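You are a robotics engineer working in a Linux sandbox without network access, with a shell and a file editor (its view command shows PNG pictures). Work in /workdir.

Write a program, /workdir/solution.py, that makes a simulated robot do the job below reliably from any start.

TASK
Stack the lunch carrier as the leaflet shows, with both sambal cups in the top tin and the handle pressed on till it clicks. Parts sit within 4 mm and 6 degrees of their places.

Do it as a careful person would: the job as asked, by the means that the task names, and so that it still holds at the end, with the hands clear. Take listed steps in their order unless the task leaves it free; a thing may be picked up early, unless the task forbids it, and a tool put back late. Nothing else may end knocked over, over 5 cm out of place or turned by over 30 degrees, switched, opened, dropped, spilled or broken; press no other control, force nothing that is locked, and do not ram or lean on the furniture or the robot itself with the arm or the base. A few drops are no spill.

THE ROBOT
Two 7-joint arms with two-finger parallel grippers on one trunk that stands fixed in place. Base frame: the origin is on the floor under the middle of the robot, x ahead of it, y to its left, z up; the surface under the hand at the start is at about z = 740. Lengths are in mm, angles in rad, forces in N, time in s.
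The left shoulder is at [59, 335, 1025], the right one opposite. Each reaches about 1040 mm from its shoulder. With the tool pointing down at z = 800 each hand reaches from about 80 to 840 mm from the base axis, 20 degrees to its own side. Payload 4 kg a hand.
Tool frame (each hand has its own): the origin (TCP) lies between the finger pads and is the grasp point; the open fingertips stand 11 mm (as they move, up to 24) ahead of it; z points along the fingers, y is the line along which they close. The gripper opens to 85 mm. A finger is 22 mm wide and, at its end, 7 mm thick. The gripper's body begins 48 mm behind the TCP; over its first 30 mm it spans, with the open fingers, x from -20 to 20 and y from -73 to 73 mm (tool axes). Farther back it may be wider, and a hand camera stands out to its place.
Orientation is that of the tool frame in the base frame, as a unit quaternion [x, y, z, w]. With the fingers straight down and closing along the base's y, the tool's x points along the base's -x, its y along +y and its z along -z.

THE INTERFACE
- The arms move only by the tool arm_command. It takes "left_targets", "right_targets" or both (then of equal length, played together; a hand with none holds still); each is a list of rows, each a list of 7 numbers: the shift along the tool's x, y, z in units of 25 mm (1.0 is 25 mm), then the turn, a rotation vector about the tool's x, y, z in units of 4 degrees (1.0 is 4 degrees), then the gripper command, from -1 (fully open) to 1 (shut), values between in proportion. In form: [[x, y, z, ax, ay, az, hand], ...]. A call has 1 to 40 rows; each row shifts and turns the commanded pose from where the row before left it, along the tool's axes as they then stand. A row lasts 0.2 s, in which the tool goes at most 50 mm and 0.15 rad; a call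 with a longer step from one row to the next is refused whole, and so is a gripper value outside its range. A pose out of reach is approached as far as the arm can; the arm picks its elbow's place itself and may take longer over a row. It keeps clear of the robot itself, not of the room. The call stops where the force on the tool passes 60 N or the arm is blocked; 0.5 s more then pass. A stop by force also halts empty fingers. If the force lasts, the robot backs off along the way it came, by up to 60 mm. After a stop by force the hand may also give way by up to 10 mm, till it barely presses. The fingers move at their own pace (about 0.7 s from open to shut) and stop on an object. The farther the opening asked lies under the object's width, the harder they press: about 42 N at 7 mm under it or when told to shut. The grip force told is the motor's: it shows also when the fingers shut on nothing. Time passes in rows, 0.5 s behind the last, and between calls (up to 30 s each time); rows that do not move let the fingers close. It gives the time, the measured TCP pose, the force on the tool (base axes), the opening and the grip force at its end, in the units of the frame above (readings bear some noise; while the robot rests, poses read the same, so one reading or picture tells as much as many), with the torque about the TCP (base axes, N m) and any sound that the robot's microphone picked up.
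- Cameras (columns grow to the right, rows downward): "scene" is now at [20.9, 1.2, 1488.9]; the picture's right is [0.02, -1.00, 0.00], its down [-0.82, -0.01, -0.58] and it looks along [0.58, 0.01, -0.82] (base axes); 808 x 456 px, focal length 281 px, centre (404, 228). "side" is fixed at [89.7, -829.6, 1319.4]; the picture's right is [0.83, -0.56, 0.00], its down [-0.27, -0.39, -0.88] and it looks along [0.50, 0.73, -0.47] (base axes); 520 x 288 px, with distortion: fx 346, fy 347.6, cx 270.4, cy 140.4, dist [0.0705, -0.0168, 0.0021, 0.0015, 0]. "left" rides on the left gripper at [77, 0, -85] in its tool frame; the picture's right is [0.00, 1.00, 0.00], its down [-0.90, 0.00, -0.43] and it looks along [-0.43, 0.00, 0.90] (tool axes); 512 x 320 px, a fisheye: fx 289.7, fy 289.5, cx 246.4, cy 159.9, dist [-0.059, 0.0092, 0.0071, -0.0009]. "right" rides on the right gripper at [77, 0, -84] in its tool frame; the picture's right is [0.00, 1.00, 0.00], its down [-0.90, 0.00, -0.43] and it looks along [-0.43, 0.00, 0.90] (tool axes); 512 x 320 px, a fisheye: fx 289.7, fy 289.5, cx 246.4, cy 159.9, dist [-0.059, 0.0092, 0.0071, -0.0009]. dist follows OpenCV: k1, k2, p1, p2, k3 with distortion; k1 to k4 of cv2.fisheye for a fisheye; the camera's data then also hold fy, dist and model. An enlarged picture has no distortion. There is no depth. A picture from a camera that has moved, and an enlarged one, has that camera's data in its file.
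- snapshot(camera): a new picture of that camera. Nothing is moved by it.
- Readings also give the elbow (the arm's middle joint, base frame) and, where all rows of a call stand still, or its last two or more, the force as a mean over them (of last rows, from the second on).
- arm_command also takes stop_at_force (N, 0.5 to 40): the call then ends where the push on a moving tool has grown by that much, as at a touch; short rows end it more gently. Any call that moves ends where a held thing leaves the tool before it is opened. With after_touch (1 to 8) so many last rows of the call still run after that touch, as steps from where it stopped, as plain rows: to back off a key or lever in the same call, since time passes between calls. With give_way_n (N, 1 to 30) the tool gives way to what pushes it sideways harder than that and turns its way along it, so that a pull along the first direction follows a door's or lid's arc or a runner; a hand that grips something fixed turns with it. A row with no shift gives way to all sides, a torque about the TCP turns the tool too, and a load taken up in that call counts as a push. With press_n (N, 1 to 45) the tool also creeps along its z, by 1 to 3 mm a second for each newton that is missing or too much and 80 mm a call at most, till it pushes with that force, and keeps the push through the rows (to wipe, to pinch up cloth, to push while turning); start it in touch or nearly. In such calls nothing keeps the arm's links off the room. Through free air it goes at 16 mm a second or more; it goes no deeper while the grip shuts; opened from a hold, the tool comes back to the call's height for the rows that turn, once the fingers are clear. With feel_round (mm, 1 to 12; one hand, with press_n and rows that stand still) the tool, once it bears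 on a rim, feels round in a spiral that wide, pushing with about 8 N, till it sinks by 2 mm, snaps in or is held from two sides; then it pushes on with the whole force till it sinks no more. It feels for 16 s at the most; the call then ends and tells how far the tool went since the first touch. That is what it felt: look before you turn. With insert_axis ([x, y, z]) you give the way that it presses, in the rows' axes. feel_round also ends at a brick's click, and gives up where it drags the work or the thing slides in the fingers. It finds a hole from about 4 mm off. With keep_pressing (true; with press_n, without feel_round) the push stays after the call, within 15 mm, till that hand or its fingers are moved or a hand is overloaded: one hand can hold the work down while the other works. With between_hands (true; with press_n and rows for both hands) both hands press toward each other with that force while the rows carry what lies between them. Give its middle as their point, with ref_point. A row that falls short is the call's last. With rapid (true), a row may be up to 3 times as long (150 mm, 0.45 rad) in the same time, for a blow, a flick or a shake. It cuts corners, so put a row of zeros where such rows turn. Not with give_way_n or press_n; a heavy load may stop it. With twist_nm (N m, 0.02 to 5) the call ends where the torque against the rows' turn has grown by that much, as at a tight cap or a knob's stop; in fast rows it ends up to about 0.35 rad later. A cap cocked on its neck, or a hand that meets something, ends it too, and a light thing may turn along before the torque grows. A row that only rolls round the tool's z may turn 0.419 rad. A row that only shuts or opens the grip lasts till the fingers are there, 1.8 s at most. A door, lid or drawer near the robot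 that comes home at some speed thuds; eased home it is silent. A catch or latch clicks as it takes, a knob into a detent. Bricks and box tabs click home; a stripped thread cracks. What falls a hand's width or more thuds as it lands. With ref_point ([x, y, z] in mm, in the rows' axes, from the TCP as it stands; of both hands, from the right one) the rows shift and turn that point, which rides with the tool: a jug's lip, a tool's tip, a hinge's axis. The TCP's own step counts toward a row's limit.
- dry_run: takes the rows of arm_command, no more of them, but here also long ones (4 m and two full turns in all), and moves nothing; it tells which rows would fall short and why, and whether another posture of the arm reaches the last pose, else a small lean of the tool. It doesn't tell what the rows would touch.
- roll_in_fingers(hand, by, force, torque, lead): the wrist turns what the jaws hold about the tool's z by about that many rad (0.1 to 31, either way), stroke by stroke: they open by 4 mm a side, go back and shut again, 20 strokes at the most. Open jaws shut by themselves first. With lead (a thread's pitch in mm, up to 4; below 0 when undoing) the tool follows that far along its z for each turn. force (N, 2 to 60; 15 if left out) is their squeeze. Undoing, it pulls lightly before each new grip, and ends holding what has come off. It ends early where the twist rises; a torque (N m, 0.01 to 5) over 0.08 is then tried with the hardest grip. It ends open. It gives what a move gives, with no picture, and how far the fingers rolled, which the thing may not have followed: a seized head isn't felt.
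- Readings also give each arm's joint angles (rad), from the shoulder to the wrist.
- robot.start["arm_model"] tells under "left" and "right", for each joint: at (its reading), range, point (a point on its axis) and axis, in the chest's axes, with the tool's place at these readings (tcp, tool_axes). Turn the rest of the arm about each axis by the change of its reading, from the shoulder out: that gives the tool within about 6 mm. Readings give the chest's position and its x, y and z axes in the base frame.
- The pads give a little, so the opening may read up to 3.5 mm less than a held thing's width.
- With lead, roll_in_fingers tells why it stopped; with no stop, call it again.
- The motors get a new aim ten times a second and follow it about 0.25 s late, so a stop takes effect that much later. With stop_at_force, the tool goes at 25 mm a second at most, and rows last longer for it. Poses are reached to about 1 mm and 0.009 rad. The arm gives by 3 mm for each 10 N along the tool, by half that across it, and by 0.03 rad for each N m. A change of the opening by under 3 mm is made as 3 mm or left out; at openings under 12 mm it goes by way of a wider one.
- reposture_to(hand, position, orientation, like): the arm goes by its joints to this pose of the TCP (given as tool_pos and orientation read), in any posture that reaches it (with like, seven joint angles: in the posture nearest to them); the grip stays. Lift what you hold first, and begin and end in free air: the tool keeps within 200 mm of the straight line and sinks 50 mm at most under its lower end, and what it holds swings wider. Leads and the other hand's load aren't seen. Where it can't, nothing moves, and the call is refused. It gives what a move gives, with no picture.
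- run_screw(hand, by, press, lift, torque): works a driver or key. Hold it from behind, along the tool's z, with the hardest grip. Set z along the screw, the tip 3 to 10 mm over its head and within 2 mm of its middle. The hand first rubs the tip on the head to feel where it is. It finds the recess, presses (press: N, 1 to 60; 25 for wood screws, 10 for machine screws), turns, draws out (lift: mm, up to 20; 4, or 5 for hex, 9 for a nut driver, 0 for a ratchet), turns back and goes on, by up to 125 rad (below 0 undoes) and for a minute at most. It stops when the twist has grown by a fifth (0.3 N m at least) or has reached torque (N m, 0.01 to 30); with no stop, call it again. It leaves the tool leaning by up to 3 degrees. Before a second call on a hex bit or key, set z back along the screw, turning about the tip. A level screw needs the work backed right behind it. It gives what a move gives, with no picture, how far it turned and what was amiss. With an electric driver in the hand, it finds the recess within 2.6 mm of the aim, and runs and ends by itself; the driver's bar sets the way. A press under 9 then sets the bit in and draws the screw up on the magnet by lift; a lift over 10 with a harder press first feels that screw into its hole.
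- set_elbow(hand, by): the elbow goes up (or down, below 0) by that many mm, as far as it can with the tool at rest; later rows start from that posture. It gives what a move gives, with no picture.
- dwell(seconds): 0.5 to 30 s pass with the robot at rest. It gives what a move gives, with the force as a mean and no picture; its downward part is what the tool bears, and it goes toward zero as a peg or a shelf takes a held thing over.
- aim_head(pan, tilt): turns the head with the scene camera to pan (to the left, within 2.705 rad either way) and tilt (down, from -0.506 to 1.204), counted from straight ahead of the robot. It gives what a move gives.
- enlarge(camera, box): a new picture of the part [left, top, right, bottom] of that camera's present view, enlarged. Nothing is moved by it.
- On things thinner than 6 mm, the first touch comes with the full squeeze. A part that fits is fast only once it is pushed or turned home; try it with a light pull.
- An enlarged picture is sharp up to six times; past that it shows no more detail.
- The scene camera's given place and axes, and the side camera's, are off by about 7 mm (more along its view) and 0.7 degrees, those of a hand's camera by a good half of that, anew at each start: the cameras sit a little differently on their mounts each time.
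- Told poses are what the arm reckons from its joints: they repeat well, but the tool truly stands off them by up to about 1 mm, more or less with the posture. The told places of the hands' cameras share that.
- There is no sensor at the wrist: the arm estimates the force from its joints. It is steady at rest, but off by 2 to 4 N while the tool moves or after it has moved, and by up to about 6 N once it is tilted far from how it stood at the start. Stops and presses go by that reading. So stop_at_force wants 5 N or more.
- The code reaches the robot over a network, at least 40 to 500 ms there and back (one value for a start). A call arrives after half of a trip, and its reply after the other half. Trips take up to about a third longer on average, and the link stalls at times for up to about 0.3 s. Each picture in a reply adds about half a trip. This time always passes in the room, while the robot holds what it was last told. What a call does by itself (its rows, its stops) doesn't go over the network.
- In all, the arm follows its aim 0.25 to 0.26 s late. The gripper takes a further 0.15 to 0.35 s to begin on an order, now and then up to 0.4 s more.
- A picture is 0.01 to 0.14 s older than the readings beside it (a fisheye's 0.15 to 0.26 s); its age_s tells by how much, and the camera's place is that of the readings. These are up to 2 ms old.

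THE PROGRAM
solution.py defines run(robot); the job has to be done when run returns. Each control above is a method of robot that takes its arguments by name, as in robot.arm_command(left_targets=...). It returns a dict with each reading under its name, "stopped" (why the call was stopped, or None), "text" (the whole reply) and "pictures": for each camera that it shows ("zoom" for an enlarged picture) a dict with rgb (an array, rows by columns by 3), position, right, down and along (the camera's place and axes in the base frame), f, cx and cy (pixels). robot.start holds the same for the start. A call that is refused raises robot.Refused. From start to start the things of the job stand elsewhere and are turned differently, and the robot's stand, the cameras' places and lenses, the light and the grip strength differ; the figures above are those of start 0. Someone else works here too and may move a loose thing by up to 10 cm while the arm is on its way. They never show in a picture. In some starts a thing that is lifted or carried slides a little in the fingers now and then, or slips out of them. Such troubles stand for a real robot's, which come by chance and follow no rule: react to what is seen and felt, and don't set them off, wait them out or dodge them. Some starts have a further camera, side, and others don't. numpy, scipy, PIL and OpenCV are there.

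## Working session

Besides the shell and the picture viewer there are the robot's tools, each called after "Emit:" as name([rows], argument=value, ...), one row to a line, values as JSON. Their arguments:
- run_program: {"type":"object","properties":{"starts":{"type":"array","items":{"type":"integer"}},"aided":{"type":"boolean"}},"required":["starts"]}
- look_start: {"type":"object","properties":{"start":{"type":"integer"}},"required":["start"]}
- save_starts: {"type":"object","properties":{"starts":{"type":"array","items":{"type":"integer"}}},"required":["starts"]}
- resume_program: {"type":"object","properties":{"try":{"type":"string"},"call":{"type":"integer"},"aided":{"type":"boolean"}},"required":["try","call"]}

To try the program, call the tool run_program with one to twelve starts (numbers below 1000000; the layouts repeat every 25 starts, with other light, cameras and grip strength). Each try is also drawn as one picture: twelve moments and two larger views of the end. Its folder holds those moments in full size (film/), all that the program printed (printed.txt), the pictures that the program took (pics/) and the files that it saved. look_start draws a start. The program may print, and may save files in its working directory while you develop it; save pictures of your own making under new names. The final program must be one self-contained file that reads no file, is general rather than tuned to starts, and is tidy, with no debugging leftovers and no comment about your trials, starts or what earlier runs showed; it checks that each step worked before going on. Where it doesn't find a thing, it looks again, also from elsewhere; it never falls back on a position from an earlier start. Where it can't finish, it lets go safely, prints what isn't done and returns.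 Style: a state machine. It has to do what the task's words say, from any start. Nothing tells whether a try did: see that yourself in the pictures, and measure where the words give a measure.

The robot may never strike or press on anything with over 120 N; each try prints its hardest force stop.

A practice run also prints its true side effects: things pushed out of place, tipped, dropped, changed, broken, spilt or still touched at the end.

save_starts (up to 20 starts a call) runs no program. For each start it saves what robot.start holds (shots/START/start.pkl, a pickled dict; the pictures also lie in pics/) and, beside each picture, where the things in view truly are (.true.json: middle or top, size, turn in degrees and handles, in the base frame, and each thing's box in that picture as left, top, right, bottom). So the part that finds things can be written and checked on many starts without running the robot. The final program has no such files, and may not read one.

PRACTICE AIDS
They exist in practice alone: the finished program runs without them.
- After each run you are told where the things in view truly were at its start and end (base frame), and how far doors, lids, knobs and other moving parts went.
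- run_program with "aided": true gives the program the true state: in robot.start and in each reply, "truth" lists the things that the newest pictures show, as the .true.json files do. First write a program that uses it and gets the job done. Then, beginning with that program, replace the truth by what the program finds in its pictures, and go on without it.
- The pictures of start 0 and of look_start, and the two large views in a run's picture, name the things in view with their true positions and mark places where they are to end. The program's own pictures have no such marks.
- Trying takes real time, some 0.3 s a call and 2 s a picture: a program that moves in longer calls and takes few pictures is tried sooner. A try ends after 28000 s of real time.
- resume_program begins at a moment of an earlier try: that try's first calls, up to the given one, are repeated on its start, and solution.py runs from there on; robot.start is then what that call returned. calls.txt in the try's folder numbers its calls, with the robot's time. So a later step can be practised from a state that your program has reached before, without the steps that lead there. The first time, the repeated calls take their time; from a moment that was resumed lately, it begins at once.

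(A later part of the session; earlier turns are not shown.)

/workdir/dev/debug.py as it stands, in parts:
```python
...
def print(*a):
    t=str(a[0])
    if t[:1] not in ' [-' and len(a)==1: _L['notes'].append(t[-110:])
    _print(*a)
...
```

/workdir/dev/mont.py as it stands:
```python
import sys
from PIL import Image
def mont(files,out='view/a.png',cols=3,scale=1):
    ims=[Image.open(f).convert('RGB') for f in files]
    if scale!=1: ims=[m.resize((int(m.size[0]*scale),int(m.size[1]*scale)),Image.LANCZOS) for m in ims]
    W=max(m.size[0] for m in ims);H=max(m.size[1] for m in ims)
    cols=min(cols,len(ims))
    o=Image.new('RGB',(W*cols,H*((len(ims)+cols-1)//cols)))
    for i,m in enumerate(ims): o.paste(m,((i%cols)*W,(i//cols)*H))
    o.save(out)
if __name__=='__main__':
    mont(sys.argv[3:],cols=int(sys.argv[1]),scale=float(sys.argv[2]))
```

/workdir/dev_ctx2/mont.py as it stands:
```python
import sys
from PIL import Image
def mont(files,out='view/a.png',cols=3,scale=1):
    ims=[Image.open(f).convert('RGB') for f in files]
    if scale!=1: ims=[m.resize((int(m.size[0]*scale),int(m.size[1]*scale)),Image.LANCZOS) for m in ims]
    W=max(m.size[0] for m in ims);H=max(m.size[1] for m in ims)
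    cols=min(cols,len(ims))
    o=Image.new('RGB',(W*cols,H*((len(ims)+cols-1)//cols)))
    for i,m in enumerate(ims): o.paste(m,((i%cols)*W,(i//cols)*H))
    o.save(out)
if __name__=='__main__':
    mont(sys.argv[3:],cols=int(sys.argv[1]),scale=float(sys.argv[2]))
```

View /workdir/view/a.png

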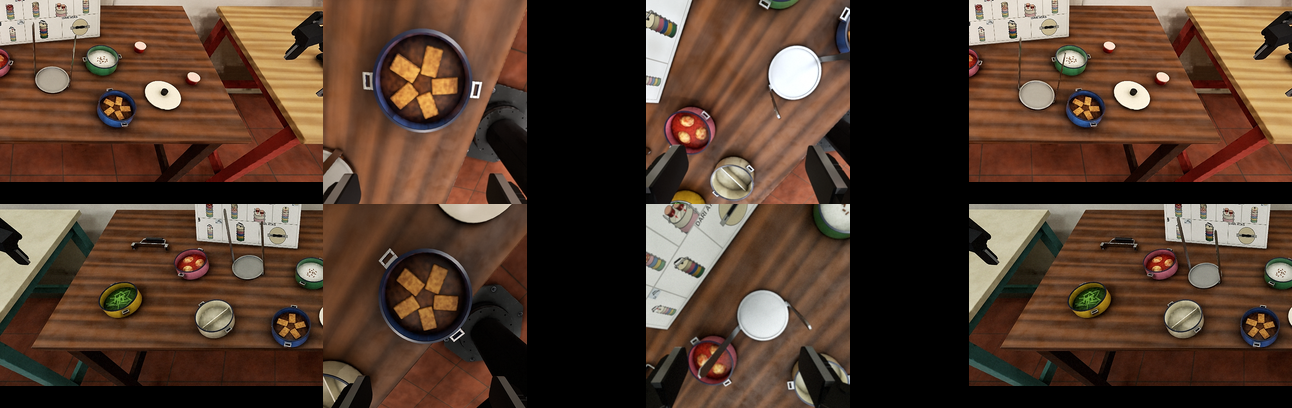

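```bash
cd /workdir && python3 dev/mont.py 3 0.6 runs/046_start1054/pics/{293,303,333,294,304,334}_zoom.png; cat dev/p2_vision.py | sed -n 1,300p
```

```text
# ---------------------------------------------------------------- shapes of the parts
# An edge set has one row for each point on an edge: its position, then the edge's direction.

def circle(radius, z, count):
    points = ring(radius, z, count)
    return np.c_[points, -points[:, 1] / radius, points[:, 0] / radius, np.zeros(count)]


def drum(radius, bottom, top, eye, count):
    """The outline of a drum seen from above: the far part of its top edge, and the near part of its bottom edge."""
    edges = circle(radius, top, count)
    near = edges[:, :2] @ eye[:2] > radius ** 2
    if bottom is None:
        return edges[~near]
    edges[near, 2] = bottom
    return edges


def polyline(points, step):
    rows = []
    for a, b in itertools.pairwise(np.array(points, float)):
        length = np.linalg.norm(b - a)
        count = max(1, round(length / step))
        t = (np.arange(count)[:, None] + 0.5) / count
        rows.append(np.c_[a + t * (b - a), np.tile((b - a) / length, (count, 1))])
    return np.vstack(rows)


def rectangle(x0, x1, y, z, step):
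    return polyline([(x0, -y, z), (x1, -y, z), (x1, y, z), (x0, y, z), (x0, -y, z)], step)


def rod(a, b, radius, eye, step):
    """The two outlines of a round rod as seen from the eye; one that tapers has a radius for each end."""
    ends = np.array([a, b], float)
    aside = np.cross(ends[1] - ends[0], eye - ends[0])
    aside = np.outer(radius, aside / np.linalg.norm(aside))
    return np.vstack([polyline(ends + aside, step), polyline(ends - aside, step)])


def grip_end(side, eye):
    """The outline of one of the bevelled ends of the handle's grip, but for its middle, where the wire is."""
    ahead = (side * eye[0] - GRIP_HALF) / np.hypot(*eye[1:])
    x, radius = (GRIP_HALF, 5.5) if abs(ahead) < 0.93 else (GRIP_HALF - 2, GRIP_R - 0.35)
    a = np.arctan2(eye[2], eye[1]) + np.pi * (ahead > 0) + np.radians(np.r_[-55:-19:5, 20:56:5])
    return np.c_[np.full(len(a), side * x), radius * np.cos(a), radius * np.sin(a), 0 * a, -np.sin(a), np.cos(a)]


def both_ends(edges):
    return np.vstack([edges, edges * (-1, 1, 1, -1, 1, 1)])


def edges_of(shape, eye):
    if shape == "rim":
        return np.vstack([circle(TIN_R, 0, 72), circle(TIN_INNER, 0, 72)])
    if shape == "lugs":
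        outside = [(TIN_R + 1, -10), (LUG_END, -10), (LUG_END, 10), (TIN_R + 1, 10)]
        return both_ends(np.vstack([polyline([(*p, LUG_TOP) for p in outside], 2),
                                    polyline([(*p, LUG_BOTTOM) for p in outside], 5),
                                    rectangle(POST_X - 2.7, POST_X + 2.7, 7.2, LUG_TOP, 2)]))
    if shape == "base":
        return np.vstack([circle(BASE_R, BASE_TOP, 72), circle(BASE_R - 5, BASE_TOP, 48)])
    if shape == "posts":
        return both_ends(np.vstack([polyline([(POST_X + x, y, 10), (POST_X + x, y, POST_TOP - 9)], 7)
                                    for x, y in itertools.product((-POST_HALF, POST_HALF), (-6, 6))]))
    if shape == "tips":
        tapers = [polyline([(POST_X + x, 2 * y, POST_TOP), (POST_X + x, 6 * y, POST_TOP - 9),
                            (POST_X + x, 6 * y, POST_TOP - 30)], 2)
                  for x, y in itertools.product((-POST_HALF, POST_HALF), (-1, 1))]
        return both_ends(np.vstack([rectangle(POST_X - POST_HALF, POST_X + POST_HALF, 2, POST_TOP, 0.6), *tapers]))
    if shape == "cup" and eye[2] > 0.35 * np.hypot(*eye[:2]):
        return np.vstack([drum(CUP_R, -4.5, -1.2, eye, 64), circle(19, -CUP_H, 36)])
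    if shape == "cup":
        return np.vstack([circle(CUP_R, -1.2, 48), circle(CUP_R, -4.5, 48), circle(19, -CUP_H, 48),
                          rod((0, 0, -7), (0, 0, 1 - CUP_H), (20.8, 19.1), eye, 2)])
    if shape == "lid":
        return np.vstack([drum(LID_R, -2.4, 0, eye, 96), drum(KNOB_R - 0.6, None, KNOB_H - 1.5, eye, 40),
                          rod((0, 0, 13), (0, 0, 21), KNOB_R - 0.35, eye, 1.5)])
    bar, inner = BAR_UNDER + 3, LUG_END - 11
    wire = np.array([(37.5, 0, 0), (40, 0, 0), (43.5, 0, -0.8), (46, 0, -3), (47, 0, -6), (51.45, 0, -33)])
    return np.vstack([
        *(polyline([(-inner, y, z), (inner, y, z)], 5) for y in (-10, 10) for z in (BAR_UNDER, bar)),
        both_ends(np.vstack([rectangle(inner, LUG_END, 10, SOCKET_END, 2.5),
                             *(polyline([(x, y, z), (x, y, SOCKET_END)], 2.5)
                               for x, z in ((inner, BAR_UNDER), (LUG_END, bar)) for y in (-10, 10))])),
        *(rod(a, b, 1.95, eye, 2.5 if b[2] < -10 else 0.7)
          for side in (1, -1) for a, b in itertools.pairwise(wire * (side, 1, 1))),
        grip_end(1, eye), grip_end(-1, eye),
        rod((5 - GRIP_HALF, 0, 0), (GRIP_HALF - 5, 0, 0), GRIP_R - 0.35, eye, 3)])


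SHAPES = {"tin": ("rim", "lugs"), "frame": ("base", "posts", "tips"), "cup": ("cup",), "lid": ("lid",),
          "handle": ("handle",)}


def inside(kind, points):
    """Which points lie inside a part or, where kind is an opening in mm, inside the gripper."""
    x, y, z = np.abs(points[..., 0]), np.abs(points[..., 1]), points[..., 2]
    r = np.hypot(x, y)

    def within(value, low, high):
        return (value > low + 0.2) & (value < high - 0.2)

    if kind == "tin":
        slot = (np.abs(x - POST_X) < 2.9) & (y < 7.4)
        return (within(z, -TIN_H, 0) & (r < TIN_R - 0.5) & ((r > TIN_INNER + 0.3) | (z < -22))
                | within(z, LUG_BOTTOM, LUG_TOP) & within(x, TIN_INNER, LUG_END) & (y < 9.8) & ~slot)
    if kind == "frame":
        half = np.minimum(6, 2 + (POST_TOP - z) * 4 / 9)
        return within(x - POST_X, -POST_HALF, POST_HALF) & (y < half - 0.2) & within(z, 0, POST_TOP)
    if kind == "cup":
        return within(z, -CUP_H, -1.2) & (r < np.where(z > -4.5, CUP_R - 0.2, 20.9 + 0.08 * z))
    if kind == "lid":
        return within(z, -2.4, 0) & (r < LID_R - 0.3) | within(z, -1, KNOB_H - 1.5) & (r < KNOB_R - 1)
    if kind == "handle":
        bottom = np.where(x > LUG_END - 10.8, SOCKET_END, BAR_UNDER)
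        return ((x < LUG_END - 0.2) & (y < 9.8) & within(z, bottom, BAR_UNDER + 3)
                | (x < GRIP_HALF - 0.3) & (np.hypot(y, z) < np.minimum(GRIP_R - 0.8, GRIP_HALF + 5 - x)))
    back, aside = tip_ahead(kind) - z, y - kind / 2
    inward = np.minimum(-0.5, np.maximum(45 - back, 7.5 - kind / 2))
    return ((x < 12.5) & within(back, -1.5, 42) & within(aside, -0.5, 16)
            | (x < 21) & within(back, 33, 130) & within(aside, inward, back - 10) & (y < 76)
            | (x < 22) & within(z, -130, -44) & (y < 45))


# ---------------------------------------------------------------- pictures

def camera_pose(picture):
    T = np.eye(4)
    T[:3] = np.c_[picture["right"], picture["down"], picture["along"], picture["position"]]
    return T


class View:
    """An undistorted picture, its edges, and the solids that may hide things in it."""

    def __init__(self, picture, correction=np.eye(4), solids=()):
        self.told = camera_pose(picture)
        self.camera = self.told @ correction
        self.solids = list(solids)
        self.focal, self.centre = picture["f"], np.array([picture["cx"], picture["cy"]]) - 0.5
        self.colour = cv2.GaussianBlur(np.log(picture["rgb"].astype(np.float32) + 15), (0, 0), 0.9)
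        self.size = np.array(self.colour.shape[1::-1])
        self.usual = np.percentile(self.colour.mean(axis=2), 40)
        slope = (cv2.Sobel(self.colour, cv2.CV_32F, 1, 0) + 1j * cv2.Sobel(self.colour, cv2.CV_32F, 0, 1)) / 8
        # Squaring doubles the angle, so an edge counts whichever of its sides is the brighter.
        doubled = (slope ** 2).mean(axis=2)
        self.strong = max(0.045, 3.5 * np.sqrt(np.median(np.abs(doubled))))
        self.hints = {}
        self.edges = {0: (doubled / (np.abs(doubled) + self.strong ** 2)).astype(np.complex64)}

    def project(self, points, camera=None):
        camera = self.camera if camera is None else camera
        local = (points - camera[:3, 3]) @ camera[:3, :3]
        return local[..., :2] / np.maximum(local[..., 2:], 1) * self.focal + self.centre

    def shows(self, pixels, border=3):
        return np.all((pixels >= border) & (pixels < self.size - border - 1), axis=-1)

    def frames(self, T, kind):
        """Whether most of a part lies within the picture."""
        return self.shows(self.project(apply(T, ring(CUP_R if kind == "cup" else TIN_R, 0)))).mean() > 0.8

    def scale(self, point):
        """Pixels to the mm at a point."""
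        return self.focal / max(30.0, (point - self.camera[:3, 3]) @ self.camera[:3, 2])

    def visible(self, points, solids):
        ray = self.camera[:3, 3] - points
        length = np.linalg.norm(ray, axis=1, keepdims=True)
        steps = np.minimum(np.r_[np.arange(0.6, 20, 0.8), np.arange(20, 330, 2.5)], length - 15)
        marched = points[:, None] + steps[..., None] * (ray / length)[:, None]
        seen = self.shows(self.project(points))
        for kind, T in self.solids + solids:
            seen &= ~inside(kind, apply(inverse(T), marched)).any(axis=1)
        return seen

    def blurred(self, pixels):
        level = max(0, round(2 * np.log2(max(pixels, 0.1) / 0.7)))
        if level not in self.edges:
            pair = cv2.GaussianBlur(self.edges[0].view(np.float32).reshape(*self.size[::-1], 2), (0, 0),
                                    0.7 * 2 ** (level / 2))
            self.edges[level] = pair.view(np.complex64)[..., 0] * np.float32(2 ** (level / 4))
        return self.edges[level]

    def score(self, candidates, edges, blur):
        """For each candidate pose, how well the edge set lies on the picture's edges."""
        local = (inverse(self.camera) @ candidates).astype(np.float32)
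        edges = edges.astype(np.float32)
        at = local[:, :3, :3] @ edges[:, :3].T + local[:, :3, 3:]
        along = local[:, :3, :3] @ edges[:, 3:].T
        depth = np.maximum(at[:, 2], 1)
        u, v = at[:, 0] / depth, at[:, 1] / depth
        normal = (along[:, 1] - v * along[:, 2]) - 1j * (along[:, 0] - u * along[:, 2])
        u = np.rint(u * self.focal + self.centre[0]).astype(int)
        v = np.rint(v * self.focal + self.centre[1]).astype(int)
        shown = (u >= 0) & (u < self.size[0]) & (v >= 0) & (v < self.size[1])
        field = self.blurred(blur * self.focal / float(np.median(depth[:, 0])))[v * shown, u * shown]
        return ((field * np.conj(normal) ** 2).real / (np.abs(normal) ** 2 + 1e-6) * shown).sum(axis=1)

    def match(self, T, edges, reach):
        """For each edge point, the picture's edge next to it: its place, normal and strength."""
        points = apply(T, edges[:, :3])
        pixels = self.project(points)
        along = self.project(points + edges[:, 3:] @ T[:3, :3].T) - pixels
        along /= np.linalg.norm(along, axis=1, keepdims=True) + 1e-9
        normal = along[:, ::-1] * (-1, 1)
        half = max(2.0, reach * self.scale(points.mean(axis=0)))
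        offsets = np.arange(-np.ceil(half) - 1.5, np.ceil(half) + 1.6, 0.5)
        grid = (pixels[:, None, None] + offsets[:, None, None] * normal[:, None, None]
                + np.array([-1.5, 0, 1.5])[:, None] * along[:, None, None])
        profile = np.stack([map_coordinates(self.colour[..., c], [grid[..., 1], grid[..., 0]], order=1,
                                            mode="nearest").mean(axis=2) for c in range(3)])
        slope = np.sqrt(((profile[..., 2:] - profile[..., :-2]) ** 2).mean(axis=0))
        before, middle, after, offsets = slope[:, :-2], slope[:, 1:-1], slope[:, 2:], offsets[2:-2]
        strength = middle ** 2 / (middle ** 2 + self.strong ** 2) * (middle >= before) * (middle > after)
        pick = np.arange(len(edges)), np.argmax(strength * np.exp(-(offsets / half) ** 2), axis=1)
        finer = (after - before)[pick] / np.maximum((2 * middle - before - after)[pick], 1e-6) / 4
        shift = offsets[pick[1]] + np.clip(finer, -0.25, 0.25)
        return pixels + shift[:, None] * normal, normal, strength[pick]

    def paint(self, points):
        """The colours at these points: brightness over the picture's, log red/green, log blue/green."""
        pixels = np.clip(np.rint(self.project(points)).astype(int), 0, self.size - 1)
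        red, green, blue = np.moveaxis(self.colour[pixels[..., 1], pixels[..., 0]], -1, 0)
        return np.stack([(red + green + blue) / 3 - self.usual, np.minimum(red - green, 1.3), blue - green], axis=-1)


Fit = namedtuple("Fit", "pose support matches")
# The support that a hand's picture has to give each kind of part, and that which leaves no doubt.
ENOUGH = {"tin": 0.7, "frame": 0.55, "cup": 0.65, "lid": 0.52, "handle": 0.6}
SURE = 0.85


def sightings(views, kind, T, shapes=None, riders=()):
    """For each view, the edges of a part that it should show; riders are solids that go with the part."""
    result = []
    for view in views:
        eye = apply(inverse(T), view.camera[:3, 3])
        edges = np.vstack([edges_of(shape, eye) if isinstance(shape, str) else shape
                           for shape in shapes or SHAPES[kind]])
        edges = edges[view.visible(apply(T, edges[:, :3]), [(kind, T)] + [(sort, T @ at) for sort, at in riders])]
        if len(edges) >= 8:
            result.append((view, edges))
    return result


def search(seen, T, spread, count=2500):
    """The pose near T that fits best, by ever finer random samples; spread is as for pose()."""
    random = np.random.default_rng(0)
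    spread = np.array(spread, float)
    size = max(np.linalg.norm(edges[:, :3], axis=1).mean() for _, edges in seen)
    blur = max(spread[:3].max(), np.radians(spread[3:].max()) * min(size, 70)) / 6
    samples = np.vstack([np.zeros(6), random.uniform(-1, 1, (count, 6)) * spread])
    jitter = spread / 4
    while True:
        score = sum(view.score(T @ poses(samples), edges[::1 + len(edges) // 300], blur) for view, edges in seen)
        best = samples[np.argsort(-score)[:30]]
        if blur < 0.3:
            return T @ pose(*best[0])
        samples = np.vstack([best, np.repeat(best, 20, axis=0) + random.normal(size=(600, 6)) * jitter])
        samples = np.clip(samples, -1.3 * spread, 1.3 * spread)
        blur, jitter = blur * 0.65, jitter * 0.6


def misfit(matches, T):
    """The weighted distances, in pixels, of the model's edges from those matched to them."""
    return np.concatenate([((view.project(apply(T, points)) - found) * normal).sum(axis=1) * strength
                           for view, points, found, normal, strength in matches])


def polish(seen, T, spread):
    """Settles the pose on the nearest edges; support is the share of edge points that found one."""
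    free = np.array(spread) > 0
    slack = np.array(spread, float)[free]

    def moved(x):
        step = np.zeros(6)
        step[free] = x
        return T @ pose(*step)

    x = np.zeros(free.sum())
    for reach in (1.0, 0.7, 0.5):
        matches = [(view, edges[:, :3], *view.match(moved(x), edges, reach)) for view, edges in seen]
        x = least_squares(lambda x: np.r_[misfit(matches, moved(x)), 2 * x / slack], x,
                          bounds=(-slack, slack), loss="cauchy", f_scale=0.8, max_nfev=8).x
    strength = np.concatenate([match[4] for match in matches])
    close = np.abs(misfit(matches, moved(x))) < strength * np.concatenate(
        [np.full(len(edges), max(1.2, 0.4 * view.scale(apply(T, edges[0, :3])))) for view, edges in seen])
    return Fit(moved(x), float(np.mean(close & (strength > 0.3))), matches)


def best_fit(fits, good=SURE):
    """The first of these fits that is good, else the best; a later one has to be clearly better."""
    best = None
    for found in fits:
        if best is None or found.support > best.support + 0.03:
            best = found
```

View /workdir/view/a.png

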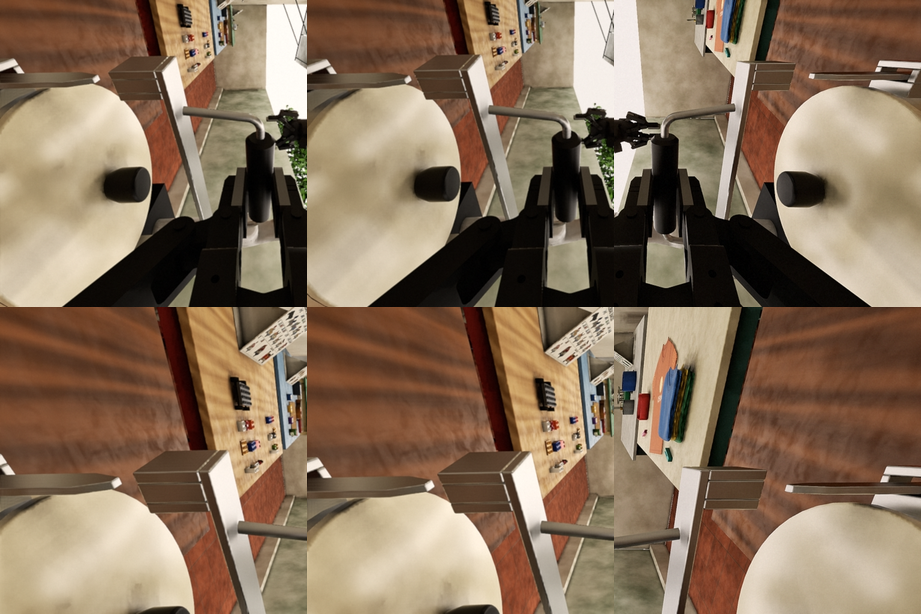

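```bash
cd /workdir && md5sum solution.py bak/final_c11.py && wc -l solution.py && python3 -c "import ast;ast.parse(open('solution.py').read());print('parses')" && grep -nE "open\(|pickle|np\.load|imread|imwrite|truth|\.save|__file__|environ" solution.py; echo "--- imports"; grep -nE "^(import|from) " solution.py; echo "--- trial words"; grep -niE "trial|earlier run|start [0-9]|debug|todo|xxx" solution.py; echo "--- runs"; ls | head -80
```

```text
fea482c2928b79c2c4fe44d7e0a9e958  solution.py
fea482c2928b79c2c4fe44d7e0a9e958  bak/final_c11.py
2011 solution.py
parses
--- imports
6:import copy
7:import itertools
8:from collections import Counter, namedtuple
9:from contextlib import suppress
11:import cv2
12:import numpy as np
13:from scipy.ndimage import map_coordinates, maximum_filter
14:from scipy.optimize import least_squares
15:from scipy.spatial import Delaunay
16:from scipy.spatial.transform import Rotation
--- trial words
--- runs
bak
build.sh
dev
dev_ctx2
pics
runs
shots
solution.py
start0
summ.py
view
```

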